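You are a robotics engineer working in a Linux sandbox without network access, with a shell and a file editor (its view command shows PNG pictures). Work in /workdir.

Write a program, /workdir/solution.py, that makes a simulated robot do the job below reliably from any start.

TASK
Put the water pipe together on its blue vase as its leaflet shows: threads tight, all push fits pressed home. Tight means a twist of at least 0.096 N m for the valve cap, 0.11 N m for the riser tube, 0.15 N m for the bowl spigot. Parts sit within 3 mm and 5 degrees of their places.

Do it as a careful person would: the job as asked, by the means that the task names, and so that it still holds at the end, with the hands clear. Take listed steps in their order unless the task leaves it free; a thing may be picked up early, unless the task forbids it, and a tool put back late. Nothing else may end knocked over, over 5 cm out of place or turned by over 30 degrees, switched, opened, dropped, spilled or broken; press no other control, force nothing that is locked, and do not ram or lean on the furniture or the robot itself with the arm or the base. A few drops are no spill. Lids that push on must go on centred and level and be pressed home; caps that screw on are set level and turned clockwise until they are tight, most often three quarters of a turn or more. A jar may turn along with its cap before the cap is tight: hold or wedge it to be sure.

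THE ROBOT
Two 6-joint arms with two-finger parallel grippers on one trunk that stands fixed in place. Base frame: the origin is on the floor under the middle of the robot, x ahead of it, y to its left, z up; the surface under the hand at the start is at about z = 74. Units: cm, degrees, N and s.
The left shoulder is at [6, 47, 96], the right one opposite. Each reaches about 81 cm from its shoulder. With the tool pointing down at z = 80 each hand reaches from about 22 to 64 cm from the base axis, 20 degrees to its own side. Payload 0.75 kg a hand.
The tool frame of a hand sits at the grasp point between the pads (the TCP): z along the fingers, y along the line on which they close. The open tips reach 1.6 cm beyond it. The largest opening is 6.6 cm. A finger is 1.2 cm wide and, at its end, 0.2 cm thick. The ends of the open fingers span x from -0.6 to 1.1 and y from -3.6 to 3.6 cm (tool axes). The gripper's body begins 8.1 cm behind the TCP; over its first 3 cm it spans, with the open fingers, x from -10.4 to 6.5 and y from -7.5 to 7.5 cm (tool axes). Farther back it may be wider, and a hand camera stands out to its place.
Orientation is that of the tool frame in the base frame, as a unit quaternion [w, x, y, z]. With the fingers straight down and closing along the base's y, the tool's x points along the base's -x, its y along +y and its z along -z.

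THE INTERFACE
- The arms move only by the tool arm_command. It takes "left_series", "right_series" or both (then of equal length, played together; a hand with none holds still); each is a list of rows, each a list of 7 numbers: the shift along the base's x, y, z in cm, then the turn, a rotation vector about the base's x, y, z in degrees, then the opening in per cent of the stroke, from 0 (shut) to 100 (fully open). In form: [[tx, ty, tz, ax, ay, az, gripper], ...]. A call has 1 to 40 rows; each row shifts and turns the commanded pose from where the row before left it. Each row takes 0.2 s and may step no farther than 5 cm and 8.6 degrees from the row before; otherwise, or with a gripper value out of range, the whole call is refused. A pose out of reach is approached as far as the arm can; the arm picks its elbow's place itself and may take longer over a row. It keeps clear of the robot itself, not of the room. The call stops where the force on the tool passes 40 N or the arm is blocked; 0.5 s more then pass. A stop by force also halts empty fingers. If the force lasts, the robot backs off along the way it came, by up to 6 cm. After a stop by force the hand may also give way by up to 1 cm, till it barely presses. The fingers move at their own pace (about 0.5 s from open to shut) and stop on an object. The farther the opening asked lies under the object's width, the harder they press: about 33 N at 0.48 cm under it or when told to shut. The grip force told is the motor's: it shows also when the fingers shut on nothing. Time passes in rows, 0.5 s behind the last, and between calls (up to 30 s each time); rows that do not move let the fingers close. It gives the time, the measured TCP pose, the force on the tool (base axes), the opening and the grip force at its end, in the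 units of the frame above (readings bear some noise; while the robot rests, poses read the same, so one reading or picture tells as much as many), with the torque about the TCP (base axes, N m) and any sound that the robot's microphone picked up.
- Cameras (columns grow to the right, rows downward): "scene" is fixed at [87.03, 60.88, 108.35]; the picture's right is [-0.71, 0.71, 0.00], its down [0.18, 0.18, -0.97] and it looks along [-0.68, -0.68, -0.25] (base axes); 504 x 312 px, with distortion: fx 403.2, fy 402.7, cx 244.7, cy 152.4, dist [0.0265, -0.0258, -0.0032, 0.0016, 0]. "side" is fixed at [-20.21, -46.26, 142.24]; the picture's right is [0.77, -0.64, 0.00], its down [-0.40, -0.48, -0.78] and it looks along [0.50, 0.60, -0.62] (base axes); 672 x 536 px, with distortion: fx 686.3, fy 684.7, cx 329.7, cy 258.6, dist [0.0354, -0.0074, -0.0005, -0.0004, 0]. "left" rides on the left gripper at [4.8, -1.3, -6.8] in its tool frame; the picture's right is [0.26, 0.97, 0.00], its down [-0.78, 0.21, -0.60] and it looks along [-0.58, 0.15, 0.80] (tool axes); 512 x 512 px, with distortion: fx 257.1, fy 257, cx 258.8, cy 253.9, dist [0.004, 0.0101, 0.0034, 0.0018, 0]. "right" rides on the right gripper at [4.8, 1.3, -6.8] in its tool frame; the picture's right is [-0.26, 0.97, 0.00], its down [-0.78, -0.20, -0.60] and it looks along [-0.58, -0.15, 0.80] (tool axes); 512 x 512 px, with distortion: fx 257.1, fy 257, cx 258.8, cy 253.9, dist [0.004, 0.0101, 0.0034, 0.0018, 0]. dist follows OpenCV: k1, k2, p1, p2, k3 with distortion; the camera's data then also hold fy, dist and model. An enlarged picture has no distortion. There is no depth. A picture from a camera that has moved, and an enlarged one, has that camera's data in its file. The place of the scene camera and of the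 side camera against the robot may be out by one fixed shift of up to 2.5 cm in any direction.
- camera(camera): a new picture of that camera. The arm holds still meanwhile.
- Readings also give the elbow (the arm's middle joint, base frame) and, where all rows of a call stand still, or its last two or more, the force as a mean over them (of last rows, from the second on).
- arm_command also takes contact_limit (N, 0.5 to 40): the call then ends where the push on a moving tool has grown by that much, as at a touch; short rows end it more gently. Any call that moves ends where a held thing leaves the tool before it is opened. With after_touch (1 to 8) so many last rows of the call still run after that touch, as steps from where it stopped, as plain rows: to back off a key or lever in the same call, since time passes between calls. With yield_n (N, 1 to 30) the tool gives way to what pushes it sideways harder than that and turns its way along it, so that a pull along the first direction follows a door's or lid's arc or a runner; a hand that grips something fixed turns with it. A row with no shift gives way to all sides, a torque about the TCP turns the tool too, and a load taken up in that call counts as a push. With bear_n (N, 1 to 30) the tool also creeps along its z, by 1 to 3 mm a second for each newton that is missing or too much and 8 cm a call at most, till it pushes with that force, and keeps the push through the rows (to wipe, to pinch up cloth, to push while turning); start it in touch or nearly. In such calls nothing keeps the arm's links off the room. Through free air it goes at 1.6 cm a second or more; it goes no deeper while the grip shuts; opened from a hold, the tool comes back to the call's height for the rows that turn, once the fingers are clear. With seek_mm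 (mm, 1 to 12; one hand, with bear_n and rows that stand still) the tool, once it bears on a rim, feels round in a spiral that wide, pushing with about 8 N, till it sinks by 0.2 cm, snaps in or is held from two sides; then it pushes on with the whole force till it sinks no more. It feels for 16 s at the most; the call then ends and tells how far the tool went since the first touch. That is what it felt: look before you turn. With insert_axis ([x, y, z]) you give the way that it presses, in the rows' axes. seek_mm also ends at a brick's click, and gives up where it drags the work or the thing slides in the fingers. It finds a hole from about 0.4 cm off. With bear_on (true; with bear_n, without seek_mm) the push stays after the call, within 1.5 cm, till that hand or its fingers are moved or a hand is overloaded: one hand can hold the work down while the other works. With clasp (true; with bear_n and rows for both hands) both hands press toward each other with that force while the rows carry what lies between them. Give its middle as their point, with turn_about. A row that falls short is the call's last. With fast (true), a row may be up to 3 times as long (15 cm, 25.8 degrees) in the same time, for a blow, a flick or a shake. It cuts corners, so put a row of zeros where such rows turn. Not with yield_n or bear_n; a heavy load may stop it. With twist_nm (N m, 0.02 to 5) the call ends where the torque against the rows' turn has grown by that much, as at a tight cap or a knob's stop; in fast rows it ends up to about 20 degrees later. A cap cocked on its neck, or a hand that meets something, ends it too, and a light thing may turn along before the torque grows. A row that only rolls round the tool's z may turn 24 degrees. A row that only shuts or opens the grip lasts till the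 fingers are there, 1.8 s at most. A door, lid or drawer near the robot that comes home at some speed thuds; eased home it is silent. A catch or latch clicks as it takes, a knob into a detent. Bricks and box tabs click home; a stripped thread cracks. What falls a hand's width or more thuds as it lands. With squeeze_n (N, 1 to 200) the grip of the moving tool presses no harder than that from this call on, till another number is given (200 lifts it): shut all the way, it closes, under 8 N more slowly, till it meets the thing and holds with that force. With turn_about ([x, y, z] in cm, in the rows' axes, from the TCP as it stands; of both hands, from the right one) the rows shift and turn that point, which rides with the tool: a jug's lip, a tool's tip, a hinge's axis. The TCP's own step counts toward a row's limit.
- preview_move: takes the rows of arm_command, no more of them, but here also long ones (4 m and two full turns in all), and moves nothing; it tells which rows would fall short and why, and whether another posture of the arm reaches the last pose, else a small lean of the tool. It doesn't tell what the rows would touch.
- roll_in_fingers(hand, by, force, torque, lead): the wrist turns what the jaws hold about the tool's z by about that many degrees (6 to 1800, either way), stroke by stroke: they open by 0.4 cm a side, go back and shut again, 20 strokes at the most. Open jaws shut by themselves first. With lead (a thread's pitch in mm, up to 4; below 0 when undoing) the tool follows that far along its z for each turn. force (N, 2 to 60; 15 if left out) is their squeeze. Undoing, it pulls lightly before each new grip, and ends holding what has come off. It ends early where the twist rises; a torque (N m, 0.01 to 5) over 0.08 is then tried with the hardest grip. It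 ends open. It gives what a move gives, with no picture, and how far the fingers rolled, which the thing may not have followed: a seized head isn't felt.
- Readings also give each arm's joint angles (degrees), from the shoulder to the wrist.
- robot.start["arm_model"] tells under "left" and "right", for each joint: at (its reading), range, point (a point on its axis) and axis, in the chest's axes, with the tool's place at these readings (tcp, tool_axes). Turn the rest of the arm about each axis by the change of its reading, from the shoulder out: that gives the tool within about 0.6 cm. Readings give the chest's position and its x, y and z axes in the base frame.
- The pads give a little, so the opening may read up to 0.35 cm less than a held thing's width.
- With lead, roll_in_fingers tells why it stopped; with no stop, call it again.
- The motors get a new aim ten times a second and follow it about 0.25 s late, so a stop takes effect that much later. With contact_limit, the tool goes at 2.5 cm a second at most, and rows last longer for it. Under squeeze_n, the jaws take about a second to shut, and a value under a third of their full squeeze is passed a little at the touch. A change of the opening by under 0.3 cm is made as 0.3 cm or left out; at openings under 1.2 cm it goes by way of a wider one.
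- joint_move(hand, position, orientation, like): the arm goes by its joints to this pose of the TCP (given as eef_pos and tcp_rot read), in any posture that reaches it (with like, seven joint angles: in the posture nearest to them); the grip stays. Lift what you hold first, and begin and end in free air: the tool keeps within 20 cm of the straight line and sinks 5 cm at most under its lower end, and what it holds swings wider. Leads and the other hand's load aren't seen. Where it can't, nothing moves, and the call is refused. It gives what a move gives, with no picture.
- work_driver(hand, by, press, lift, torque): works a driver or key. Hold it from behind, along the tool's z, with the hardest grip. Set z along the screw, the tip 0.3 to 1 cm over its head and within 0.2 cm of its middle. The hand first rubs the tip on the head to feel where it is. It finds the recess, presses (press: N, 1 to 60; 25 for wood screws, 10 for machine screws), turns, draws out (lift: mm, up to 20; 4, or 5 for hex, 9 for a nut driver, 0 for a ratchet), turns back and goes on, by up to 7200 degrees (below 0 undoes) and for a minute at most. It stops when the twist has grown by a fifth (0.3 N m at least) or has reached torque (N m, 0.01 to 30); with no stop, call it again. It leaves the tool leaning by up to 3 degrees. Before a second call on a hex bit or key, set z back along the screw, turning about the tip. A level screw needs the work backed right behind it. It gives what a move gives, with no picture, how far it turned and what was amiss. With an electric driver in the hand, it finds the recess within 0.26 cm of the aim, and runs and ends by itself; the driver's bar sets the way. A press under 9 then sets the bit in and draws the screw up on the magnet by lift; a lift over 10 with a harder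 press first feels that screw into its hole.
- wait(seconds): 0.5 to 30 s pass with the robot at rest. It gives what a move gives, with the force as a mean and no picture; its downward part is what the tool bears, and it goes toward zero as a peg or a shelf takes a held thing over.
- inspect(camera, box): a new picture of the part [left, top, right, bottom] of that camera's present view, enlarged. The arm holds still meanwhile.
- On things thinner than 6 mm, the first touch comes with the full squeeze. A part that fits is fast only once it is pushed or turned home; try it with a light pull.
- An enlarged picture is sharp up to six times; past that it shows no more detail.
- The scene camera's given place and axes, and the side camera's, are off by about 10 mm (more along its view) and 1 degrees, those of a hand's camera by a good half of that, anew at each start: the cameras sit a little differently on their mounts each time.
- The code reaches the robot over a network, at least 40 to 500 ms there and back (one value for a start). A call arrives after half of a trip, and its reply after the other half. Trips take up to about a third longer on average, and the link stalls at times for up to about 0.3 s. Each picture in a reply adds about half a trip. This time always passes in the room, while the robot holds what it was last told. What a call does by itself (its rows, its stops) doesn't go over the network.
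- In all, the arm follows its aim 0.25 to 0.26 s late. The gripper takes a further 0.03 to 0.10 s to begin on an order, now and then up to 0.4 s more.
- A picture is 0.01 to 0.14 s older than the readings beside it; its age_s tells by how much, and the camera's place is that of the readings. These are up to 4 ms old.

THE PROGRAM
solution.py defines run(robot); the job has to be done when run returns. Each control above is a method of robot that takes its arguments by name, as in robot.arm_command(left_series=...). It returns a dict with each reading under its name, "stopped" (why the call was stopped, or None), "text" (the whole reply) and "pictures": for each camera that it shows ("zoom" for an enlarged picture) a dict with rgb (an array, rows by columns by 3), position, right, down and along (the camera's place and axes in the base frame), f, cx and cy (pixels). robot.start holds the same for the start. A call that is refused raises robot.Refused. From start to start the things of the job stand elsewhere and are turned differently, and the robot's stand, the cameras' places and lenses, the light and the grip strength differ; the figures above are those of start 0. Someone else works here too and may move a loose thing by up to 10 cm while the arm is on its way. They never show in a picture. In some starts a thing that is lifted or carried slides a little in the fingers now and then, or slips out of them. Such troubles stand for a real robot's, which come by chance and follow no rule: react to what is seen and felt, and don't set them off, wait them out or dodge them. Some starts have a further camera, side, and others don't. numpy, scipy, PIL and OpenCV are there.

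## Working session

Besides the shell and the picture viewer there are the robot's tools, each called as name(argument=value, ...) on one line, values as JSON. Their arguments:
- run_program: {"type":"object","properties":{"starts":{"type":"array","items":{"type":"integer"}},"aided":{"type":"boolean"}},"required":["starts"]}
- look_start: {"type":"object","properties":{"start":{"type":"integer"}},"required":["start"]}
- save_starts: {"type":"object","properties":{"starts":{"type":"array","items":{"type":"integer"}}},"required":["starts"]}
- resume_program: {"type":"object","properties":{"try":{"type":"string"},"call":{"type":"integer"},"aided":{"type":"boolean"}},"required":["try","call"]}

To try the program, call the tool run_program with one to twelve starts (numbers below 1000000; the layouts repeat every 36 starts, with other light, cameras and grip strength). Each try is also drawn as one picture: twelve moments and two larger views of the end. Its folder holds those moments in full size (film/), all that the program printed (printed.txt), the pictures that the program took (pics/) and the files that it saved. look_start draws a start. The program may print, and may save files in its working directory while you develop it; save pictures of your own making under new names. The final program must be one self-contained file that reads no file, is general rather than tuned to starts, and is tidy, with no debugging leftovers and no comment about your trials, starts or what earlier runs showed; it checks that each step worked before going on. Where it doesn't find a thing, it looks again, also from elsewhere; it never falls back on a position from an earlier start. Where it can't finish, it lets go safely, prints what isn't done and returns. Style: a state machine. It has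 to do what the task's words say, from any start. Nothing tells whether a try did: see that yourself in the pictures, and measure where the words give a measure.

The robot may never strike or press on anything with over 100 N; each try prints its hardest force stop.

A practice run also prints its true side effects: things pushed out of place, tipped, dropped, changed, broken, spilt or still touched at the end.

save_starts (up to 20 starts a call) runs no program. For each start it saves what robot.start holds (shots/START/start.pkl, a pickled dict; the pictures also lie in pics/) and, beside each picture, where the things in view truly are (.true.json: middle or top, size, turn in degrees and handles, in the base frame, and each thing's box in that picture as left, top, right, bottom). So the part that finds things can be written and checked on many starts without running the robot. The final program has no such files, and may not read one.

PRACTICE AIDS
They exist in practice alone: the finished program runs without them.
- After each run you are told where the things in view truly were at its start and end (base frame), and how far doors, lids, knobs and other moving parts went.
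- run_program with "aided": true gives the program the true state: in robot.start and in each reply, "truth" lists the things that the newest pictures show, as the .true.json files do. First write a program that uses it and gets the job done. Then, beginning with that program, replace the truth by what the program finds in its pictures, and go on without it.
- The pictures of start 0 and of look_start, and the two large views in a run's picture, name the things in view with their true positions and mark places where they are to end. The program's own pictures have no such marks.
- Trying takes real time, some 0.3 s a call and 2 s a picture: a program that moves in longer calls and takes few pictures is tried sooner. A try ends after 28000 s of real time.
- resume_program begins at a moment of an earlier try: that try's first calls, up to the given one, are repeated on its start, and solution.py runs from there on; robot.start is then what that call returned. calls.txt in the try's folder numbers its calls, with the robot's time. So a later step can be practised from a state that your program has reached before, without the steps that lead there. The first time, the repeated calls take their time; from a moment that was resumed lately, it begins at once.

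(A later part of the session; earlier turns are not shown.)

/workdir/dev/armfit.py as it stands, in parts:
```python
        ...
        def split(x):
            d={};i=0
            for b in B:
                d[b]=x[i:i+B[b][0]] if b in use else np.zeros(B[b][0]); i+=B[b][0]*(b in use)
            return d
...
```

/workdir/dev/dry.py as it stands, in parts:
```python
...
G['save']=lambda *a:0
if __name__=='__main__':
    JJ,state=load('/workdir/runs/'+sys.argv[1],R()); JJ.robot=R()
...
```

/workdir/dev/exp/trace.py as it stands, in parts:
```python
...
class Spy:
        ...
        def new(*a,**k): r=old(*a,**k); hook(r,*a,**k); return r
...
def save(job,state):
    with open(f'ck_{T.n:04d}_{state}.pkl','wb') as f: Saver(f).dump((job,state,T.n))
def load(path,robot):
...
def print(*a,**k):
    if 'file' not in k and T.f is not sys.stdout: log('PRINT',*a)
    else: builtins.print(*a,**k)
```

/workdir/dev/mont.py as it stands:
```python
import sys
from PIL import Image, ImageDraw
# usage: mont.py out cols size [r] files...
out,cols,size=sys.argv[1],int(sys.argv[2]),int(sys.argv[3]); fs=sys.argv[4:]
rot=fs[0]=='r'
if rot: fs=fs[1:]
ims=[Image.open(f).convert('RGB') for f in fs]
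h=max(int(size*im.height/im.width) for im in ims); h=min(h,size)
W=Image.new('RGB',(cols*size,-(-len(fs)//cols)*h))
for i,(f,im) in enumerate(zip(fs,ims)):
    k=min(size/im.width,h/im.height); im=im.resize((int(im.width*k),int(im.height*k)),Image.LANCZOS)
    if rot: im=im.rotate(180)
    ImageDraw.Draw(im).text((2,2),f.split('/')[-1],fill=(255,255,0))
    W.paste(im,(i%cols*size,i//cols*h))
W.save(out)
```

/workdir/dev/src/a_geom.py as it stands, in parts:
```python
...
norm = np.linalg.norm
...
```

```bash
cd /workdir/dev; W=190 ./rg 035_start6 1160 1245 | cut -c1-190
```

```text
1160 r 3 [41.18 -13.53 105.29] F [-6.9 -5.7 -3.5] w 4.73 0.1 miss [0.2 0.1 2.2]
1161 r 3 [41.2 -13.54 105.07] F [4.5 7.2 3.5] w 4.73 0.0 miss [0.4 0.2 0.1]
1162 r 4 [41.24 -13.69 104.59] F [6.3 5.9 4.3] w 4.75 0.2 miss [1.1 -1.3 0.2]
1163 r 5 [41.15 -13.7 104.53] F [-1.2 -2.2 0.6] w 4.75 0.5 
1164 r 4 [41.15 -13.71 104.43] F [-1.7 -1.3 8.1] w 4.75 0.5 
1165 r 4 [41.17 -13.71 104.34] F [0.4 0.3 13.7] w 4.75 0.4 
1166 r 4 [41.15 -13.74 104.25] F [1.3 -0.7 16.2] w 4.75 0.7 
1167 r 3 [41.17 -13.71 103.89] F [3.1 2.8 17.3] w 4.75 0.1 {'heard': 'snap'}
1168 r 8 [41.11 -13.79 103.91] F [-5. -4.7 -2.9] w 4.73 0.2 
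1169 r 6 [41.17 -13.69 107.41] F [-5.9 -6.5 -4.1] w 4.73 0.1 miss [0.1 -2. -1.5]
1169 STATE confirm head 2084s cpu 334
1170 pipe bow51 bea68 ora?34 dis75 [41.36 -13.98] 133 [41.2 -14.4 83.0] 132.0 t0
1170 l head ok 0.77 1.0 6 [41.28 -13.96 99.83] t0.5 loc [0.02 0.02 0.8] TRUE [41.3 -14.4 99.8] t1
1170 CONFIRM head True 0.01 0.69 0
1170 STATE choose lid 2084s cpu 335
1170 ERRAND right lid 3.35 fit [0. 2.8] tilts 12.18 12.06
1170 STATE take lid 2084s cpu 336
1171 r 24 [38.14 -25.94 82.98] F [-3.5 -3.1 1.4] w 3.24 0.1 
1172 r lid ok 0.78 1.0 0 [39.34 -26.34 75.64] t0.6 TRUE [39.1 -26.6 75.6] t0
1173 r 5 [38.58 -25.58 80.35] F [-3.7 -3. 2.1] w 3.24 0.0 miss [-0.1 2.2 1.]
1174 r lid ok 0.76 0.99 0 [39.33 -26.32 75.64] t0.7 TRUE [39.1 -26.6 75.6] t0
1175 r 3 [38.96 -25.53 78.73] F [-1.5 -0.4 1.7] w 3.24 0.1 miss [1. 2.2 0.2]
1176 r 3 [38.84 -25.8 78.08] F [-0.1 1.3 2.1] w 3.24 0.1 miss [-1.5 -0.6 -0.2]
1177 r 3 [38.89 -25.91 78.05] F [-4.4 -2.4 1.8] w 3.24 0.0 miss [-1.2 -1.5 -0.6]
1178 r 2 [39.08 -25.81 78.13] F [-3.9 -2.1 0.4] w 3.24 0.0 miss [0.6 -0.3 0.1]
1179 r 1 [39.14 -25.83 78.14] F [-1.8 -2.3 1.8] w 1.6 33.2 
1180 r 6 [39.22 -25.88 82.6] F [-0.4 0.5 -5.3] w 1.6 33.0 miss [-0.4 0.4 -0.4]
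1181 r lid ok 0.74 0.86 0 [39.34 -26.31 80.12] t1.1 loc [0.96 0.02 3.91] TRUE [39.2 -26.6 80.1] t0
1181 STATE carry lid 2105s cpu 336
1181 ERRAND right lid 1.96 fit [0.1 2.79] tilts 12.84 11.79
1181 STATE fit lid 2105s cpu 336
1182 r 22 [41.47 -13.6 109.06] F [-5.7 -5.8 -4.8] w 1.6 33.0 
1183 pipe hea71 dis78 [41.39 -14.04] 133 [41.2 -14.4 83.0] 132.0 t0
1183 r lid ok 0.69 0.86 0 [41.35 -13.97 106.66] t0.7 loc [0.97 0.02 3.92] TRUE [41.3 -14.3 106.7] t1
1184 l 4 [36.31 -8.05 104.2] F [-2.6 5.2 -0.1] w 6.55 0.1 
1185 pipe hea62 dis65 [41.38 -14.03] 133 [41.2 -14.4 83.0] 132.0 t0
1185 l lid ok 0.46 0.91 0 [41.3 -13.88 106.72] t0.5 loc [0.98 0.02 3.9] TRUE [41.3 -14.3 106.7] t1
1186 pipe hea74 [41.37 -14.01] 133 [41.2 -14.4 83.0] 132.0 t0
1186 l lid ok 0.47 0.91 1 [41.29 -13.87 106.73] t0.4 loc [0.98 0.02 3.9] TRUE [41.3 -14.3 106.7] t1
1187 r 4 [41.47 -13.64 107.34] F [6.7 7.3 2.4] w 1.6 33.4 miss [-0.2 0.3 -0.7]
1188 l 3 [36.37 -8.05 104.24] F [2.1 -3.2 0.4] w 6.55 0.1 
1189 pipe hea61 dis66 [41.37 -14.02] 133 [41.2 -14.4 83.0] 132.0 t0
1189 l lid ok 0.52 0.9 1 [41.28 -13.96 105.] t0.2 loc [0.98 0.03 3.9] TRUE [41.3 -14.4 105.0] t1
1190 pipe hea77 [41.38 -14.02] 133 [41.2 -14.4 83.0] 132.0 t0
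1190 l lid ok 0.48 0.9 2 [41.28 -13.97 105.] t0.2 loc [0.98 0.03 3.89] TRUE [41.3 -14.4 105.0] t1
1191 r 2 [41.49 -13.68 106.9] F [6.2 5.8 2.5] w 1.6 32.8 miss [0.2 -0.3 -0.3]
1192 pipe hea76 dis80 [41.38 -14.02] 133 [41.2 -14.4 83.0] 132.0 t0
1192 r lid ok 0.72 0.85 0 [41.36 -14.04 104.51] t0.3 loc [0.98 0.02 3.9] TRUE [41.3 -14.4 104.5] t1
1193 pipe hea75 [41.38 -14.01] 133 [41.2 -14.4 83.0] 132.0 t0
1193 l lid ok 0.5 0.9 2 [41.34 -14.05 104.52] t0.3 loc [1. 0.03 3.89] TRUE [41.3 -14.4 104.5] t1
1194 r 3 [41.46 -13.62 106.79] F [3.4 3.5 1.9] w 1.57 32.9 miss [-0.4 -0. 0.7]
1195 r 3 [41.53 -13.64 105.75] F [5.6 5.8 3.5] w 1.57 33.2 miss [0.7 -0.2 -0.6]
1196 pipe hea72 [41.38 -14.] 133 [41.2 -14.4 83.0] 132.0 t0
1196 l lid ok 0.55 0.7 0 [41.4 -13.96 103.39] t0.2 loc [0.97 0.03 3.91] TRUE [41.4 -14.3 103.4] t1
1197 r 3 [41.49 -13.7 105.79] F [-1.9 -1.6 -3.8] w 1.57 33.2 miss [0.3 -0.7 -1.5]
1198 pipe hea71 [41.38 -14.] 133 [41.2 -14.4 83.0] 132.0 t0
1198 l lid ok 0.56 0.73 1 [41.37 -14.01 103.43] t0.3 loc [0.95 0.02 3.9] TRUE [41.3 -14.4 103.4] t1
1199 r 1 [41.51 -13.71 106.04] F [-2.5 -1.8 -2.4] w 2.66 0.1 
1200 r 6 [40.92 -14.29 109.86] F [1.2 -0.1 -2.9] w 2.66 0.1 miss [0.3 -1. -0.8]
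1201 pipe hea70 [41.37 -14.02] 133 [41.2 -14.4 83.0] 132.0 t0
1201 l lid ok 0.6 0.87 1 [41.31 -13.99 103.38] t0.3 loc [-0.01 -0.01 4.51] TRUE [41.3 -14.4 103.4] t1
1201 STATE choose lid 2137s cpu 342
1201 STATE fasten lid 2137s cpu 342
1201 STATE press lid 2137s cpu 342
1202 r 22 [41.37 -13.74 109.12] F [-1.8 -2.2 -1.4] w 3.46 0.1 
1203 pipe dis80 [41.34 -14.04] 133 [41.2 -14.4 83.0] 132.0 t0
1203 r lid ok 0.59 0.99 1 [41.27 -14.01 103.38] t0.4 loc [-0.02 -0.01 4.51] TRUE [41.3 -14.4 103.4] t1
1204 r 5 [41.24 -14.01 106.85] F [7.3 7.8 3.7] w 0.0 26.0 miss [-0.6 0.1 -1.5]
1205 r 2 [41.41 -14.03 106.52] F [7.4 7.3 3.8] w 0.0 25.5 miss [1.1 -0. 0.2]
1206 r 5 [41.4 -14.06 106.51] F [4.2 3.9 6.7] w 0.0 26.1 
1207 r 4 [41.33 -14.07 106.49] F [4.2 3.9 14.] w 0.0 25.4 
1208 r 4 [41.29 -14.11 106.48] F [-0.2 -0.9 11.4] w 0.0 25.5 
1209 r 3 [41.23 -14.17 106.48] F [-1.7 -1.9 12.8] w 0.0 26.1 {'heard': 'pop'}
1210 r 3 [41.26 -14.15 106.47] F [5.6 4.6 19.3] w 0.0 25.4 
1211 r 3 [41.19 -14.26 106.45] F [-1.5 -1.7 16.7] w 0.0 24.9 
1212 r 3 [41.21 -14.22 106.44] F [1.1 0.8 21.6] w 0.0 25.4 
1213 r 9 [41.08 -14.2 106.66] F [-2.2 -1.7 -1.7] w 0.0 25.6 
1214 r 6 [41.34 -14.16 109.54] F [-6.6 -7.5 -5.9] w 0.0 25.9 miss [0.5 -1.9 0.4]
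1214 STATE confirm lid 2165s cpu 344
1214 STATE press lid 2165s cpu 344
1215 r 3 [41.3 -13.94 108.89] F [2.2 1.5 3.] w 3.49 0.0 
1216 pipe dis81 [41.29 -14.08] 133 [41.2 -14.4 83.0] 132.0 t0
1216 r lid ok 0.59 0.99 1 [41.21 -14.06 103.37] t0.5 loc [-0.03 -0.02 4.5] TRUE [41.2 -14.4 103.4] t0
1217 r 5 [41.19 -13.93 107.1] F [8.1 7.7 4.2] w 0.0 26.1 miss [-0.4 1.2 1.3]
1218 r 3 [41.17 -13.98 106.89] F [8.2 8.3 4.5] w 0.0 26.4 miss [-0.6 0.8 -0.7]
1219 r 3 [41.35 -14.15 106.51] F [8.3 7.4 4.] w 0.0 26.1 miss [1.1 -0.8 0.5]
1220 r 5 [41.33 -14.2 106.47] F [-0.1 0.1 1.9] w 0.0 25.3 
1221 r 4 [41.33 -14.21 106.46] F [-2.5 -1.2 5.7] w 0.0 26.2 
1222 r 3 [41.32 -14.21 106.46] F [3.5 3.1 15.] w 0.0 25.3 
1223 r 3 [41.31 -14.23 106.45] F [5.5 4.4 17.9] w 0.0 25.9 
1224 r 3 [41.23 -14.28 106.47] F [3. 3.2 19.5] w 0.0 26.0 
1225 r 3 [41.13 -14.36 106.48] F [-1.2 -0.7 18.6] w 0.0 25.4 
1226 r 3 [41.18 -14.31 106.46] F [7.2 5.5 26.8] w 0.0 26.1 
1227 r 9 [41.27 -14.27 106.5] F [2.4 1.9 1.2] w 0.0 26.1 
1228 r 6 [41.35 -14.31 109.48] F [-7.5 -7.4 -4.1] w 0.0 26.2 miss [1.2 -3.1 -0.2]
1228 STATE confirm lid 2190s cpu 345
1228 STATE press lid 2190s cpu 345
1229 r 39 [40.98 -13.38 108.65] F [-5.9 -6.1 -4.8] w 3.49 0.1 
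1230 pipe dis76 [41.25 -14.05] 132 [41.2 -14.4 83.0] 132.0 t0
1230 r lid ok 0.68 0.98 1 [41.16 -14.04 103.37] t0.4 loc [-0.03 -0.01 4.5] TRUE [41.2 -14.4 103.4] t0
1231 r 5 [40.88 -13.6 107.41] F [7.3 7.5 3.2] w 0.0 25.5 miss [-0.9 1.3 4.2]
1232 r 2 [41.01 -13.73 106.94] F [7.3 7.2 2.9] w 0.0 25.8 miss [0.3 0. -0.4]
1233 r 6 [40.98 -13.81 106.55] F [-1.2 -0.7 0.1] w 0.0 25.6 miss [-0.1 -0.7 0.8]
1234 r 3 [40.98 -13.81 106.52] F [-0.8 -0.2 1.1] w 0.0 25.3 
1235 r 4 [40.92 -13.91 106.47] F [-4.2 -4. 5.5] w 0.0 25.8 
1236 r 4 [40.93 -13.91 106.47] F [-3.7 -2.4 9.9] w 0.0 26.3 
1237 r 3 [40.92 -13.93 106.46] F [0.6 0.1 14.1] w 0.0 25.9 
1238 r 3 [40.92 -13.93 106.46] F [4.6 4. 20.1] w 0.0 25.8 
1239 r 3 [40.84 -14.03 106.48] F [-1.1 -2. 17.6] w 0.0 25.9 
1240 r 3 [40.89 -13.98 106.48] F [6.4 6.4 26.2] w 0.0 25.6 
1241 r 9 [40.96 -13.92 106.48] F [6.6 6.7 3.7] w 0.0 25.5 
1242 r 6 [40.96 -13.84 109.59] F [-7.9 -7.5 -5.1] w 0.0 26.6 miss [-0.1 -1.5 1.]
1242 STATE confirm lid 2222s cpu 346
1243 pipe hea69 dis74 [41.31 -14.05] 133 [41.2 -14.4 83.0] 132.0 t0
1243 l lid ok 0.58 0.82 1 [41.22 -14.06 103.35] t0.5 loc [-0.03 -0.02 4.49] TRUE [41.2 -14.4 103.4] t0
1243 CONFIRM lid True -0.06 0.93 2
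1243 PRINT The lid sits in its place but a snap was missed.
1243 STATE choose 2222s cpu 346
1243 STATE finish 2222s cpu 346
1244 l 26 [27.33 43.31 111.03] F [4. -0.8 1.9] w 6.55 0.1 
1245 r 24 [28.61 -43.65 110.94] F [3.2 1. 4.2] w 0.0 26.0 
1245 PRINT The water pipe is put together.
```

```bash
cd /workdir/dev; ls ../runs/035_start6/pics | tail -4; sed -n '1207,1211p' ../runs/035_start6/calls.txt | cut -c1-200; for s in 15 24 4 3 8; do echo "== $s"; ./sm 035_start$s | cut -c1-150; done
```

```text
996_zoom.json
996_zoom.png
997_zoom.json
997_zoom.png
1207 2152.0 s arm_command
1208 2153.8 s arm_command
1209 2155.3 s arm_command
1210 2156.9 s arm_command
1211 2158.5 s arm_command
== 15
114 STATE make_site white seal 133s cpu 89
114 ERRAND left bowl spigot 4.65 [30. -10. 74.] [0. 2.2] tilts 23.99 24.0
124 ERRAND left bowl spigot 2.42 [30. -10. 74.] [0.03 2.17] tilts 24.15 23.94
124 STATE set_down white seal 149s cpu 90
131 STATE make_site white seal 160s cpu 91
131 ERRAND right vase 6.97 [31. 17. 74.] [0. 9.4] tilts 36.0 36.0
140 ERRAND right vase 3.79 [31. 17. 74.] [0.07 9.39] tilts 35.62 35.49
140 STATE set_down white seal 173s cpu 94
142 r 18 F[-0.4 -0.7 -3.7] w 5.19 28.1 STOP 6: the force on the tool passed its limit at 40 N (the readings are from after the stop) {'stop
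142 PRINT In 'set_down': the right arm was stopped: STOP 6: the force on the tool passed its limit at 40 N (the readings are from after the stop).
142 ERRAND right vase 3.79 [31. 17. 74.] [0.07 9.39] tilts 32.58 35.49
142 STATE set_down white seal 182s cpu 94
149 ERRAND left white seal 3.21 fit [2.18 2.15] tilts 0.08 0.03
159 ERRAND left white seal 1.94 fit [2.15 2.15] tilts 0.28 2.2
175 PRINT In 'fit': the white seal did not go in.
176 ERRAND left white seal 2.01 fit [2.28 2.22] tilts 2.18 1.08
206 l 4 F[-2.1 1.7 17.1] {'heard': 'snap' 'stops so far': '1 the hardest at 40 N'}
209 CONFIRM white seal True 0.01 0.06 0
209 ERRAND left hub 15.86 fit [-4.11 11.5] tilts 42.11 71.92
219 ERRAND left hub 3.35 fit [-4.1 11.58] tilts 42.42 58.13
236 PRINT In 'fit': the hub did not go in.
237 ERRAND left hub 2.84 fit [-4.05 11.56] tilts 57.55 45.57
273 l 4 F[0.5 -0.2 22.6] {'heard': 'snap' 'stops so far': '1 the hardest at 40 N'}
276 CONFIRM hub False 0.04 1.3 0
278 CONFIRM hub True 0.03 0.52 0
282 l 7 F[-1.9 1.3 0.5] w 6.55 0.0 STOP 7: the force on the tool passed its limit at 47 N (the readings are from after the stop) {'stops so 
282 PRINT In 'swivel': the left arm was stopped: STOP 7: the force on the tool passed its limit at 47 N (the readings are from after the stop).
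288 l 7 F[-0.8 0.4 1.4] w 6.59 0.3 STOP 7: the force on the tool passed its limit at 42 N (the readings are from after the stop) {'stops so
288 PRINT In 'swivel': the left arm was stopped: STOP 7: the force on the tool passed its limit at 42 N (the readings are from after the stop).
290 ERRAND left ball 4.39 fit [0. 0.8] tilts 0.08 0.51
302 ERRAND left ball 5.06 fit [-0.12 0.74] tilts 0.35 0.46
323 TINT 0.66
327 l 8 F[-1.7 1. 1.] w 6.59 0.0 STOP 8: the force on the tool passed its limit at 46 N (the readings are from after the stop) {'stops so f
327 PRINT In 'swivel': the left arm was stopped: STOP 8: the force on the tool passed its limit at 46 N (the readings are from after the stop).
333 l 8 F[-1.1 -0.1 1.4] w 6.59 0.0 STOP 8: the force on the tool passed its limit at 47 N (the readings are from after the stop) {'stops s
333 PRINT In 'swivel': the left arm was stopped: STOP 8: the force on the tool passed its limit at 47 N (the readings are from after the stop).
335 ERRAND left black seal 3.92 fit [0. 1.6] tilts 11.97 12.26
348 ERRAND left black seal 2.62 fit [-0.13 1.58] tilts 12.57 11.99
364 PRINT In 'fit': the black seal did not go in.
365 ERRAND left black seal 3.26 fit [-0.08 1.26] tilts 11.98 13.23
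394 l 4 F[2.9 0.6 20.3] {'heard': 'snap pop' 'stops so far': '5 the hardest at 47 N'}
407 l 4 F[1.5 -1.4 17.1] {'heard': 'snap' 'stops so far': '5 the hardest at 47 N'}
410 CONFIRM black seal False 0.1 0.49 0
412 CONFIRM black seal True 0.01 0.34 0
417 l 7 F[-2.8 1.5 2.1] w 6.59 0.1 STOP 7: the force on the tool passed its limit at 54 N (the readings are from after the stop) {'heard': '
417 PRINT In 'swivel': the left arm was stopped: STOP 7: the force on the tool passed its limit at 54 N (the readings are from after the stop).
423 l 7 F[-3.3 2.2 0.5] w 6.59 0.0 STOP 7: the force on the tool passed its limit at 54 N (the readings are from after the stop) {'stops so
423 PRINT In 'swivel': the left arm was stopped: STOP 7: the force on the tool passed its limit at 54 N (the readings are from after the stop).
425 ERRAND left valve cap 3.93 fit [0. 1.4] tilts 12.0 11.73
434 ERRAND left valve cap 2.01 fit [0.06 1.45] tilts 12.15 11.94
454 PRINT In 'steady': the hands have no room to turn the valve cap and to hold the hub.
 File "solution.py" line 2613 in traced
 File "solution.py" line 2085 in attempt
 File "solution.py" line 2112 in choose
 File "solution.py" line 1842 in find_again
 File "solution.py" line 1862 in find_near
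 File "solution.py" line 1879 in find_heading
 File "solution.py" line 2558 in new
TypeError: _() got an unexpected keyword argument 'least'
== 24
135 ERRAND right white seal 10.62 fit [0. 2.05] tilts 36.11 35.82
142 PRINT In 'take': the fingers closed to 4.59 cm at the white seal.
144 ERRAND right white seal 12.78 fit [0. 2.05] tilts 36.07 35.8
151 PRINT In 'take': the fingers closed to 3.74 cm at the white seal.
153 ERRAND right white seal 14.12 fit [0. 2.05] tilts 36.47 35.81
157 PRINT In 'take': the white seal was not seen where it should be.
165 ERRAND right white seal 10.73 fit [0. 2.05] tilts 34.32 35.89
172 PRINT In 'take': the fingers closed to 4.49 cm at the white seal.
174 ERRAND right white seal 10.81 fit [0. 2.05] tilts 34.6 35.84
182 PRINT In 'take': the fingers closed to 4.59 cm at the white seal.
184 ERRAND right white seal 14.77 fit [0. 2.05] tilts 34.93 35.84
191 PRINT In 'take': the fingers closed to 4.62 cm at the white seal.
193 ERRAND right white seal 14.64 fit [0. 2.05] tilts 34.93 35.88
200 PRINT In 'take': the fingers closed to 4.62 cm at the white seal.
202 ERRAND right white seal 17.57 fit [0. 2.05] tilts 29.29 59.84
212 PRINT In 'take': the fingers closed to 4.52 cm at the white seal.
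214 ERRAND right white seal 17.65 fit [0. 2.05] tilts 20.93 59.95
223 ERRAND right white seal 11.64 fit [0.06 2.08] tilts 21.29 59.96
257 r 4 F[0.8 0.6 22.8] {'heard': 'snap'}
260 CONFIRM white seal False 0.14 0.29 0
262 CONFIRM white seal True 0.02 0.32 0
262 ERRAND left hub 7.72 fit [4.11 11.55] tilts 19.34 72.03
273 ERRAND left hub 5.18 fit [4.14 11.6] tilts 18.72 69.62
310 r 4 F[1.2 1.6 25.9] {'heard': 'snap'}
313 CONFIRM hub False 0.1 0.24 0
== 4
84 STATE make_site white seal 134s cpu 73
84 ERRAND left white seal 3.37 [29. -7. 74.] [2.18 2.15] tilts 12.0 12.0
93 ERRAND left white seal 2.15 [29. -7. 74.] [2.14 2.3] tilts 11.52 9.9
93 STATE set_down white seal 148s cpu 75
100 STATE make_site white seal 160s cpu 75
100 ERRAND right vase 5.01 [33. 10. 74.] [0. 9.4] tilts 24.0 24.0
110 ERRAND right vase 2.77 [33. 10. 74.] [-0. 9.59] tilts 22.96 23.6
110 STATE set_down white seal 180s cpu 78
118 ERRAND left white seal 3.94 fit [2.18 2.15] tilts 11.98 11.99
129 ERRAND left white seal 2.44 fit [2.14 2.1] tilts 11.54 11.44
158 l 4 F[1.5 -1.5 11.8] {'heard': 'snap'}
161 CONFIRM white seal False 0.15 0.46 0
164 CONFIRM white seal True 0.02 0.18 0
164 ERRAND left hub 6.12 fit [4.11 11.55] tilts 20.56 71.94
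173 ERRAND left hub 3.11 fit [4.17 11.52] tilts 19.63 45.08
207 l 4 F[4. -4. 23.9] {'heard': 'snap'}
210 CONFIRM hub False 0.16 0.43 0
212 CONFIRM hub True 0.09 0.74 0
219 PRINT In 'swivel': the left hand met something on its way.
== 3
141 STATE make_site white seal 130s cpu 51
141 ERRAND right vase 2.35 [48. -21. 74.] [0. 9.4] tilts 0.2 0.0
150 ERRAND right vase 1.21 [48. -21. 74.] [-0.01 9.4] tilts 1.62 0.94
150 STATE set_down white seal 145s cpu 54
157 ERRAND right white seal 3.77 fit [2.18 2.15] tilts 0.1 0.12
168 ERRAND right white seal 2.42 fit [2.11 2.16] tilts 0.66 1.54
206 r 5 F[-0.2 0.3 16.7] {'heard': 'snap'}
209 CONFIRM white seal True 0.09 0.61 0
209 ERRAND right hub 11.42 fit [4.11 11.55] tilts 21.84 95.98
219 ERRAND right hub 5.01 fit [4.1 11.59] tilts 21.69 95.29
252 r 4 F[0.8 -0.8 20.6] {'heard': 'snap'}
255 CONFIRM hub True 0.01 0.81 0
264 ERRAND right ball 7.08 fit [0. 0.8] tilts 23.96 24.26
274 ERRAND right ball 6.29 fit [-0.07 0.75] tilts 23.8 23.71
298 TINT 0.9
298 ERRAND right black seal 3.12 fit [0. 1.6] tilts 0.11 0.12
308 ERRAND right black seal 2.26 fit [-0.07 1.66] tilts 0.22 1.2
== 8
94 STATE make_site white seal 103s cpu 52
94 ERRAND right vase 3.1 [48. -21. 74.] [0. 9.4] tilts 12.0 12.0
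104 ERRAND right vase 1.35 [48. -21. 74.] [-0.01 9.38] tilts 11.02 11.58
104 STATE set_down white seal 118s cpu 55
111 ERRAND right white seal 2.91 fit [2.18 2.15] tilts 0.01 0.08
120 ERRAND right white seal 2.15 fit [2.14 2.18] tilts 0.19 0.26
148 r 5 F[1.7 1.9 17.9] {'heard': 'snap'}
151 CONFIRM white seal True 0.02 0.09 0
151 ERRAND left hub 7.08 [38.08 4.9 84.22] [0. 7.55] tilts 17.32 72.91
164 ERRAND left hub 4.25 [38.1 4.89 84.22] [0. 7.41] tilts 17.09 72.87
164 STATE offer hub 216s cpu 89
166 ERRAND right hub 1.77 fit [4.11 11.55] tilts 72.87 0.1
176 ERRAND right hub 1.13 fit [4.14 11.6] tilts 72.73 0.27
186 PRINT In 'fit': the hub was not seen where it should be.
```

```bash
cd /workdir/runs; for s in 4 15 6 24; do echo "== $s"; ls -l --time-style=+%H:%M:%S 035_start$s/ck_* | awk '{print $6, substr($7, index($7,"ck_")+3, 9)}' | sort | awk 'NR%4==1' | tr '\n' ';'; echo; done
```

```text
== 4
18:37:34 0000_surv;18:41:24 0093_carr;18:41:35 0100_take;18:42:10 0118_take;18:43:06 0150_fast;18:43:30 0164_take;18:45:04 0197_fast;18:45:36 0212_swiv;
== 15
18:37:18 0000_surv;18:41:35 0124_carr;18:41:46 0131_take;18:42:08 0142_choo;18:42:22 0149_take;18:43:05 0176_carr;18:43:38 0199_fast;18:43:58 0209_take;18:45:27 0237_choo;18:56:58 0262_fast;18:57:34 0278_swiv;18:57:54 0288_reco;18:58:13 0302_fit.;18:59:00 0323_choo;18:59:12 0329_swiv;18:59:41 0348_carr;19:00:29 0365_choo;19:01:28 0386_pres;19:02:22 0412_choo;19:02:40 0419_swiv;19:03:04 0434_carr;19:03:57 0454_reco;
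== 6
18:37:19 0000_surv;18:41:50 0184_fit.;18:42:43 0216_conf;18:43:12 0226_fit.;18:44:54 0268_conf;18:45:17 0281_fit.;18:56:11 0301_choo;18:56:29 0309_swiv;18:57:02 0326_carr;18:58:06 0347_pres;18:59:07 0372_choo;18:59:50 0393_carr;19:00:43 0414_stea;19:05:42 0515_take;19:06:56 0545_fast;19:07:55 0569_conf;19:08:20 0582_fit.;19:09:43 0610_scre;19:19:55 0811_carr;19:20:39 0833_fast;19:20:55 0843_fit.;19:21:59 0869_choo;19:23:25 0904_choo;19:23:36 0909_take;19:24:55 0943_fast;19:36:48 1082_choo;19:38:19 1114_choo;19:38:57 1124_choo;19:40:49 1156_choo;19:41:39 1170_choo;19:42:48 1201_choo;19:43:49 1214_pres;19:45:40 1243_choo;
== 24
18:37:33 0000_surv;18:41:01 0144_choo;18:41:15 0153_take;18:41:44 0172_reco;18:41:59 0184_choo;18:42:12 0193_take;18:42:36 0212_reco;18:42:54 0223_fit.;18:43:57 0259_conf;18:44:23 0273_fit.;18:45:46 0312_conf;
```

```bash
cd /workdir/dev; W=170 ./rg 035_start15 138 176 | cut -c1-170
```

```text
138 r 1 [55.15 -2.52 83.97] F [-4.2 -3.5 1.5] w 5.19 27.7 
139 r 8 [54.97 -2.64 87.85] F [0.2 1.6 -9.6] w 5.19 27.7 miss [-1.7 -1.6 -6.1]
140 r vase ok 0.54 0.6 0 [55.9 -0.41 83.14] t0.1 loc [5.81 0.01 8.81] TRUE [54.8 -1.8 83.2] t0
140 STATE carry white seal 173s cpu 94
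140 ERRAND right vase 3.79 [31. 17. 74.] [0.07 9.39] tilts 35.62 35.49
140 STATE set_down white seal 173s cpu 94
141 l 22 [27.23 42.1 110.75] F [3.2 -1.3 3.4] w 2.57 0.1 
142 r 18 [52.72 -1.65 88.56] F [-0.4 -0.7 -3.7] w 5.19 28.1 STOP 6: the force on the tool passed its limit at 40 N (the readings are from after the stop) {'stops so far':
142 PRINT In 'set_down': the right arm was stopped: STOP 6: the force on the tool passed its limit at 40 N (the readings are from after the stop).
142 STATE recover white seal 182s cpu 94
142 STATE choose white seal 182s cpu 94
142 STATE carry white seal 182s cpu 94
142 ERRAND right vase 3.79 [31. 17. 74.] [0.07 9.39] tilts 32.58 35.49
142 STATE set_down white seal 182s cpu 94
143 r 14 [30.62 14.33 88.15] F [-5.1 -12.5 -4.2] w 5.19 27.6 {'stops so far': '1 the hardest at 40 N'}
144 r vase ok 0.52 0.6 0 [30.75 16.16 83.42] t1.1 loc [5.81 -0.04 8.82] TRUE [30.1 15.4 83.5] t1
145 r 7 [30.91 14.97 84.42] F [-3.5 -7. -3.2] w 5.19 28.1 {'stops so far': '1 the hardest at 40 N'} miss [1.1 -1.3 -1.4]
146 r 7 [30.89 15.17 83.93] F [0.1 0.7 -1.2] w 5.19 27.9 {'stops so far': '1 the hardest at 40 N'} miss [1. 0.8 1.3]
147 r 1 [30.89 15.29 83.97] F [1.5 6.1 -0.3] w 6.32 0.0 {'stops so far': '1 the hardest at 40 N'}
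148 r 7 [30.66 13.22 87.8] F [3.9 11.3 -1.2] w 6.32 0.0 {'stops so far': '1 the hardest at 40 N'} miss [4.5 2.4 6.5]
149 r vase ok 0.56 0.58 0 [31.07 17.15 79.24] t0.3 TRUE [30.3 16.4 79.2] t0
149 STATE choose white seal 194s cpu 96
149 ERRAND left white seal 3.21 fit [2.18 2.15] tilts 0.08 0.03
149 STATE take white seal 194s cpu 97
150 r 21 [27.16 -43.69 110.98] F [4.2 1.2 3.7] w 6.32 0.0 {'stops so far': '1 the hardest at 40 N'}
151 l 18 [38.26 3.93 82.32] F [-2.3 4.6 1.2] w 2.57 0.0 {'stops so far': '1 the hardest at 40 N'}
152 l white seal ok 0.86 0.92 0 [39.81 2.6 75.27] t0.3 TRUE [38.8 1.6 75.2] t0
153 l 6 [38.75 4.2 79.73] F [-0.2 -1.4 1.5] w 2.57 0.0 {'stops so far': '1 the hardest at 40 N'} miss [3.2 0.4 1.4]
154 l white seal ok 0.83 0.89 0 [39.78 2.63 75.28] t0.4 TRUE [38.8 1.6 75.2] t0
155 l 4 [38.6 4.29 78.03] F [-0.6 0.3 1.6] w 2.57 0.0 {'stops so far': '1 the hardest at 40 N'} miss [1.9 1. 0.2]
156 l 2 [38.43 4.27 77.38] F [0.9 0. 1.6] w 2.57 0.0 {'stops so far': '1 the hardest at 40 N'} miss [0.2 0.9 -0.5]
157 l 1 [38.41 4.26 77.38] F [0.9 -0.9 5.3] w 0.9 27.9 {'stops so far': '1 the hardest at 40 N'}
158 l 7 [38.27 4.27 81.67] F [1.3 0.4 -2.8] w 0.9 27.4 {'stops so far': '1 the hardest at 40 N'} miss [-1.4 0.1 -1.8]
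159 l white seal ok 0.82 0.75 0 [39.63 2.7 79.6] t2.0 loc [0.32 -2.22 3.27] TRUE [38.6 1.7 79.6] t1
159 STATE carry white seal 212s cpu 98
159 ERRAND left white seal 1.94 fit [2.15 2.15] tilts 0.28 2.2
159 STATE fit white seal 212s cpu 98
160 l 12 [31.51 18.54 90.36] F [3.7 -5. -1.9] w 0.9 27.9 {'stops so far': '1 the hardest at 40 N'}
161 pipe vas64 [30.95 17.12] 75 [30.3 16.4 79.2] 113.0 t0
161 l white seal ok 0.71 0.75 0 [31.09 16.94 88.29] t0.4 loc [0.32 -2.22 3.27] TRUE [30.5 16.2 88.3] t1
162 r 22 [29.47 5.36 90.07] F [1.5 1.6 2.7] w 6.59 0.0 {'stops so far': '1 the hardest at 40 N'}
163 pipe vas51 [31.05 17.07] 75 [30.3 16.4 79.2] 113.0 t0
163 r white seal ok 0.58 0.93 1 [31.18 16.93 88.29] t0.6 loc [0.32 -2.21 3.27] TRUE [30.5 16.3 88.3] t1
164 MOVED vase 0.3
164 MOVED white seal 0.43
164 pipe vas60 [30.37 16.96] 75 [30.3 16.4 79.2] 113.0 t0
164 r white seal ok 0.66 0.94 4 [30.64 17.07 88.17] t0.9 loc [0.89 -2.22 3.42] TRUE [30.5 16.3 88.3] t1
165 l 4 [31.27 18.52 88.93] F [-0.4 -0.4 1.3] w 0.9 27.6 {'stops so far': '1 the hardest at 40 N'} miss [0. -0.1 0.4]
166 r 3 [29.53 5.08 90.34] F [2.7 6.2 -2.8] w 6.59 0.1 {'stops so far': '1 the hardest at 40 N'}
167 pipe vas51 [30.38 16.99] 75 [30.3 16.4 79.2] 113.0 t0
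167 r white seal ok 0.65 0.94 1 [30.34 16.94 86.76] t0.1 loc [0.89 -2.25 3.41] TRUE [30.2 16.1 86.8] t0
168 pipe vas63 [30.4 17.03] 75 [30.3 16.4 79.2] 113.0 t0
168 r white seal ok 0.77 0.94 3 [30.33 16.92 86.75] t0.1 loc [0.89 -2.26 3.41] TRUE [30.2 16.2 86.8] t0
169 l 2 [31.28 18.69 88.36] F [-0.5 -0.2 1.5] w 0.9 27.9 {'stops so far': '1 the hardest at 40 N'} miss [-0.5 0.4 -0.4]
170 MOVED vase 0.52
170 pipe vas64!22 [30.91 16.98] 75 [30.3 16.4 79.2] 113.0 t0
170 l white seal False 0.75 0.74 89 [30.35 17.07 86.21] t0.4 loc [0.9 -2.27 3.41] TRUE [30.3 16.3 86.3] t0
171 pipe vas?63!78 [30.91 16.98] 75 [30.3 16.4 79.2] 113.0 t0
171 r white seal ok 0.79 0.94 0 [30.34 17.07 86.21] t0.4 loc [0.9 -2.28 3.4] TRUE [30.3 16.3 86.3] t0
172 l 3 [31.93 18.75 88.07] F [-4.5 4.6 0.3] w 0.9 27.7 {'stops so far': '1 the hardest at 40 N'} miss [0.6 1.5 -1.3]
173 l 3 [31.87 18.59 88.14] F [-2.7 4.2 -0.6] w 0.9 28.3 {'stops so far': '1 the hardest at 40 N'} miss [-0. -0.1 -0.5]
174 l 5 [31.97 18.59 87.84] F [1. 1.6 12.5] w 0.9 28.0 {'stops so far': '1 the hardest at 40 N'} miss [1.5 -0.1 5.1]
175 pipe vas?61!49 [30.91 16.98] 75 [30.3 16.4 79.2] 113.0 t0
175 r white seal ok 0.81 0.88 0 [31.08 16.92 85.7] t0.3 loc [0.88 -2.29 3.38] TRUE [31.0 16.2 85.7] t0
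175 PRINT In 'fit': the white seal did not go in.
175 STATE recover white seal 232s cpu 102
176 l 6 [31.4 18.87 89.73] F [0.4 0.2 -3.9] w 0.9 27.7 {'stops so far': '1 the hardest at 40 N'} miss [-1. 0.3 -4.5]
176 STATE choose white seal 235s cpu 102
176 STATE carry white seal 235s cpu 102
176 ERRAND left white seal 2.01 fit [2.28 2.22] tilts 2.18 1.08
176 STATE fit white seal 235s cpu 102
```

```bash
cd /workdir/dev; ls ../runs/035_start15/pics | grep "^16[0-9]" | tr '\n' ' '; for n in 163 164 167 168; do python3 -c "
import json;d=json.load(open('../runs/035_start15/pics/${n}_zoom.json'));print({k:d[k] for k in d if k in('position','along','right','f','cx','cy','age_s')})"; done; python3 mont.py /tmp/m.png 4 380 r ../runs/035_start15/pics/16{3,4,7,8}_zoom.png; python3 mont.py /tmp/m2.png 4 300 ../runs/035_start15/fit_016{3,4,7,8}_*; python3 -c "
from PIL import Image
a,b=Image.open('/tmp/m.png'),Image.open('/tmp/m2.png');c=Image.new('RGB',(a.width,a.height+b.height));c.paste(a,(0,0));c.paste(b,(0,a.height));c.save('/tmp/m.png')"
```

```text
164_zoom.json 164_zoom.png 169_zoom.json 169_zoom.png {'position': [48.08, -6.41, 90.87], 'right': [-0.4437, 0.8886, 0.1157], 'along': [0.8145, 0.4538, -0.3614], 'f': 260.4, 'cx': 259.6, 'cy': 256.3, 'age_s': 0.017}Traceback (most recent call last):
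  File "<string>", line 2, in <module>
    import json;d=json.load(open('../runs/035_start15/pics/163_zoom.json'));print({k:d[k] for k in d if k in('position','along','right','f','cx','cy','age_s')})
                            ~~~~^^^^^^^^^^^^^^^^^^^^^^^^^^^^^^^^^^^^^^^^^^
FileNotFoundError: [Errno 2] No such file or directory: '../runs/035_start15/pics/163_zoom.json'
Traceback (most recent call last):
  File "<string>", line 2, in <module>
    import json;d=json.load(open('../runs/035_start15/pics/167_zoom.json'));print({k:d[k] for k in d if k in('position','along','right','f','cx','cy','age_s')})
                            ~~~~^^^^^^^^^^^^^^^^^^^^^^^^^^^^^^^^^^^^^^^^^^
FileNotFoundError: [Errno 2] No such file or directory: '../runs/035_start15/pics/167_zoom.json'
Traceback (most recent call last):
  File "<string>", line 2, in <module>
    import json;d=json.load(open('../runs/035_start15/pics/168_zoom.json'));print({k:d[k] for k in d if k in('position','along','right','f','cx','cy','age_s')})
                            ~~~~^^^^^^^^^^^^^^^^^^^^^^^^^^^^^^^^^^^^^^^^^^
FileNotFoundError: [Errno 2] No such file or directory: '../runs/035_start15/pics/168_zoom.json'
Traceback (most recent call last):
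  File "/workdir/dev/mont.py", line 7, in <module>
    ims=[Image.open(f).convert('RGB') for f in fs]
         ~~~~~~~~~~^^^
FileNotFoundError: [Errno 2] No such file or directory: '../runs/035_start15/pics/163_zoom.png'
```

View /tmp/m.png

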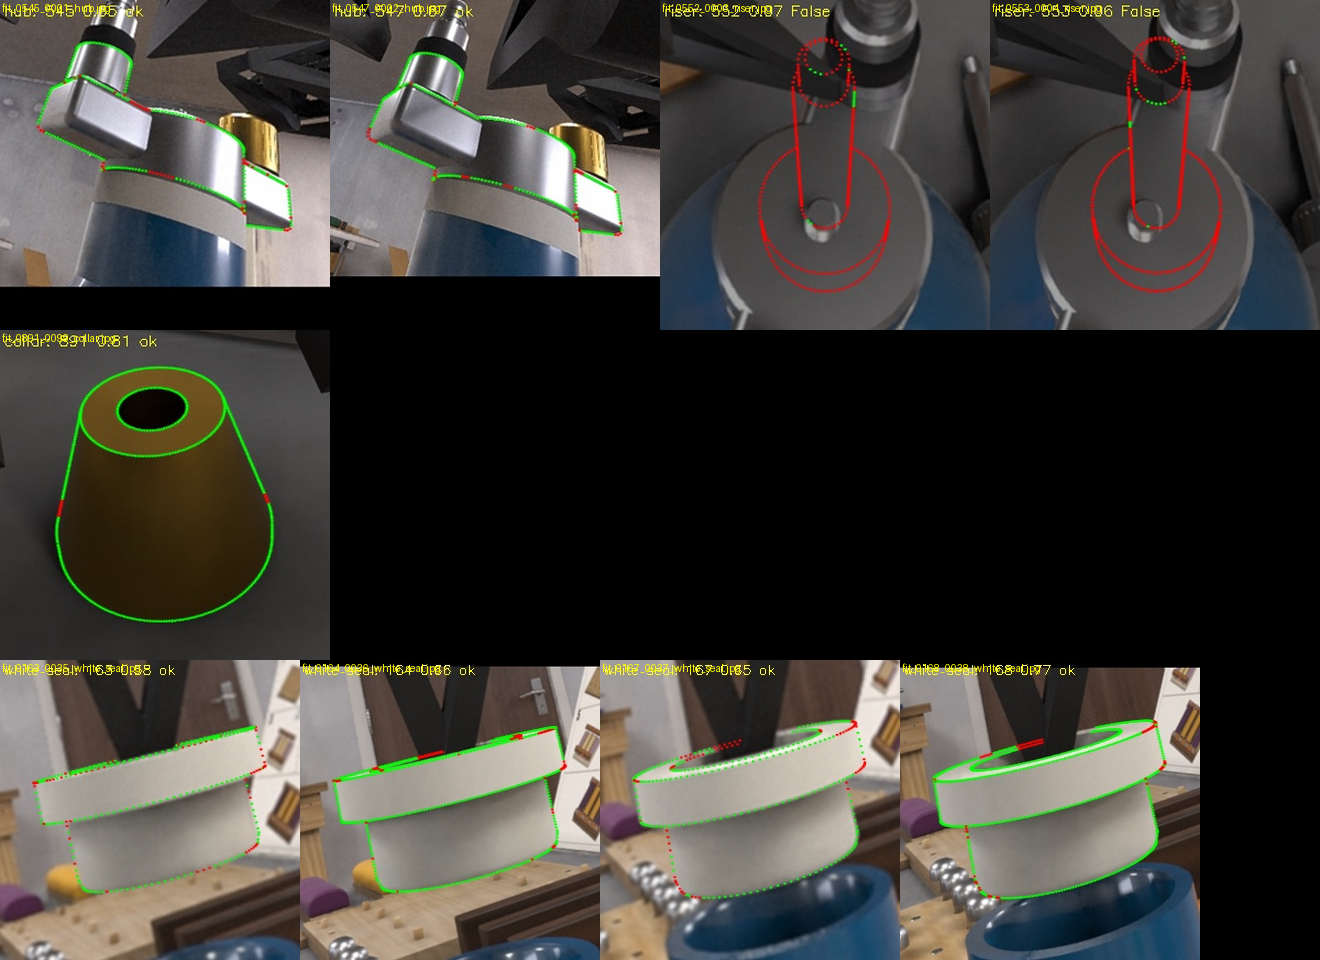

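```bash
cd /workdir/dev; sed -n '160,168p' ../runs/035_start15/calls.txt | tr '\n' ';'; python3 - <<'E'
import json,glob,re,numpy as np,pickle
d='../runs/035_start15/'
calls=[l.split() for l in open(d+'calls.txt')]
pc=[int(c[0]) for c in calls if c[3] in('inspect','camera')]
fs=sorted(glob.glob(d+'pics/*.json'),key=lambda f:int(re.findall(r'pics/(\d+)',f)[0]))
fs=[f for f in fs if 'true' not in f and '/000' not in f]
print(len(pc),len(fs))
for n,f in zip(pc,fs):
    if 160<n<170: j=json.load(open(f)); print(n,f[-14:],j['position'],j['along'],j['age_s'])
np.set_printoptions(precision=2,suppress=True,linewidth=200)
with open(d+'moves.pk','rb') as f:
    while 1:
        try: m=pickle.load(f)
        except EOFError: break
        if m[0] in(142,143,162,166): print(m[0],m[1],m[2],m[3],'\n aims',m[5],'\n from',m[6],'to',m[7])
E
```

```text
160 215.4 s arm_command;161 215.5 s inspect;162 220.8 s arm_command;163 220.9 s inspect;164 221.8 s inspect;165 224.2 s arm_command;166 225.4 s arm_command;167 225.5 s inspect;168 226.2 s inspect;219 219
161 /189_zoom.json [26.79, 18.53, 97.22] [0.5779, -0.006, -0.8161] 0.022
163 /191_zoom.json [25.89, -2.12, 88.74] [0.4198, 0.8938, 0.1577] 0.035
164 /192_zoom.json [25.89, -2.09, 88.71] [0.4168, 0.8942, 0.1629] 0.044
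167 /195_zoom.json [25.87, -2.38, 88.83] [0.4257, 0.887, 0.179] 0.045
168 /196_zoom.json [25.86, -2.4, 88.87] [0.4256, 0.887, 0.1794] 0.038
142 right 179.6 181.8 
 aims [[ 43.43  44.47  54.19  -4.81  43.83   5.94]
 [ 46.58  31.74  54.08  -4.75  50.93   4.4 ]
 [ 46.58  33.81  53.97  -4.71  50.73   4.4 ]
 [ 67.28  48.68  48.75   5.57  47.58 -11.1 ]
 [ 67.28  48.68  48.75   5.57  47.58 -11.1 ]] 
 from [43.16 47.5  55.68 -4.79 44.08  6.21] to [45.29 46.89 55.08 -5.   48.78  5.51]
143 right 181.8 185.4 
 aims [[ 45.56  43.89  53.51  -4.98  48.56   5.24]
 [ 52.06  39.05  50.82   1.08  52.13 -11.09]
 [ 52.06  41.2   50.82   1.08  51.93 -11.09]
 [ 67.28  48.68  48.75   5.57  47.58 -11.1 ]
 [ 67.28  48.68  48.75   5.57  47.58 -11.1 ]] 
 from [45.29 46.89 55.08 -5.   48.78  5.51] to [ 66.92  48.43  53.6    5.4   46.89 -10.8 ]
162 right 215.4 220.8 
 aims [[  8.96 -24.86 104.75  -0.   102.87  -1.02]
 [ 62.8   25.72 108.79 -26.05 -20.76  18.28]
 [ 62.8   25.72 108.79 -26.05 -20.76  18.28]] 
 from [  8.69 -24.79 105.01   0.09 103.    -1.3 ] to [ 62.87  26.12 108.93 -26.2  -19.78  18.4 ]
166 right 224.2 225.4 
 aims [[ 63.14  24.48 108.88 -26.14 -20.62  17.92]
 [ 63.2   23.8  109.78 -23.45 -21.19  15.77]
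 [ 63.2   23.8  109.78 -23.45 -21.19  15.77]] 
 from [ 62.89  26.2  109.09 -26.3  -20.31  18.2 ] to [ 62.87  25.63 110.11 -22.69 -21.39  15.01]
```

```bash
cd /workdir/dev; cat > settle.py <<'E'
import json,glob,re,sys,numpy as np,cv2,pickle
np.set_printoptions(precision=2,suppress=True,linewidth=200)
def pics(d):
    calls=[l.split() for l in open(d+'calls.txt')]
    pc=[int(c[0]) for c in calls if c[3] in('inspect','camera')]
    fs=sorted(glob.glob(d+'pics/*.json'),key=lambda f:int(re.findall(r'pics/(\d+)',f)[0]))
    return calls,dict(zip(pc,[f for f in fs if 'true' not in f and '/000' not in f]))
if __name__=='__main__':
  for run in sys.argv[1:]:
    d=f'../runs/{run}/'; calls,P=pics(d); out=[]
    for n in P:
        if n+1 in P and n-1 not in P and n>3:
            a,b=(json.load(open(P[k])) for k in(n,n+1))
            if np.linalg.norm(np.subtract(a['position'],b['position']))>2 or 'zoom' not in P[n] or 'zoom' not in P[n+1]: continue
            A,B=(cv2.imread(P[k][:-4]+'png',0).astype(np.float32) for k in(n,n+1))
            if a['f']>b['f']: continue
            s=a['f']/b['f']; M=np.array([[s,0,a['cx']-s*b['cx']],[0,s,a['cy']-s*b['cy']]])
            W=cv2.warpAffine(A,M,B.shape[::-1],flags=cv2.WARP_INVERSE_MAP|cv2.INTER_CUBIC)
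            if (W==0).mean()>.3: continue
            (dx,dy),q=cv2.phaseCorrelate(W,B,cv2.createHanningWindow(B.shape[::-1],cv2.CV_32F))
            da=np.subtract(b['along'],a['along']); rd=-np.degrees([da@a['right'],da@a['down']])
            out.append((n,float(calls[n-2][1])-float(calls[n-3][1]),a['age_s'],*np.degrees([dx/b['f'],dy/b['f']]),*rd,q))
    out=np.array(out); e=np.linalg.norm(out[:,3:5]-out[:,5:7],axis=1)
    print(run,len(out),'median',np.median(e)); print(out[np.argsort(-e)[:8]])
E
python3 settle.py 035_start15 035_start6
```

```text
035_start15 15 median 0.07620022629180431
[[163.     5.3    0.04   0.85  -1.    -0.22  -0.26   0.36]
 [352.     6.7    0.04   0.07  -0.41   0.05  -0.14   0.71]
 [185.     1.2    0.04  -0.24   0.32  -0.16   0.15   0.93]
 [167.     1.2    0.04   0.01  -0.13  -0.01  -0.02   0.65]
 [401.     6.1    0.03  -0.09  -0.06  -0.01  -0.01   1.  ]
 [370.     8.4    0.03   0.1    0.03   0.01  -0.01   1.  ]
 [415.     4.3    0.02  -0.18  -0.11  -0.2   -0.03   0.86]
 [456.     4.2    0.04   0.05   0.07  -0.     0.02   0.85]]
035_start6 23 median 0.10015791528342617
[[ 923.      4.9     0.05    0.21   -0.07    0.04   -0.03    0.93]
 [ 532.      1.6     0.04    0.2    -0.02    0.02   -0.02    0.89]
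 [ 528.      4.      0.03    0.23    0.03    0.07    0.02    0.73]
 [1189.      1.6     0.04    0.16   -0.01    0.01   -0.01    1.  ]
 [ 884.      2.6     0.02    0.16   -0.03    0.03   -0.02    0.99]
 [ 335.      1.5     0.04    0.06   -0.25    0.     -0.14    0.55]
 [ 561.      3.2     0.03   -0.06    0.14   -0.04    0.02    0.9 ]
 [ 402.      3.2     0.02    0.12    0.01    0.01   -0.01    1.01]]
```

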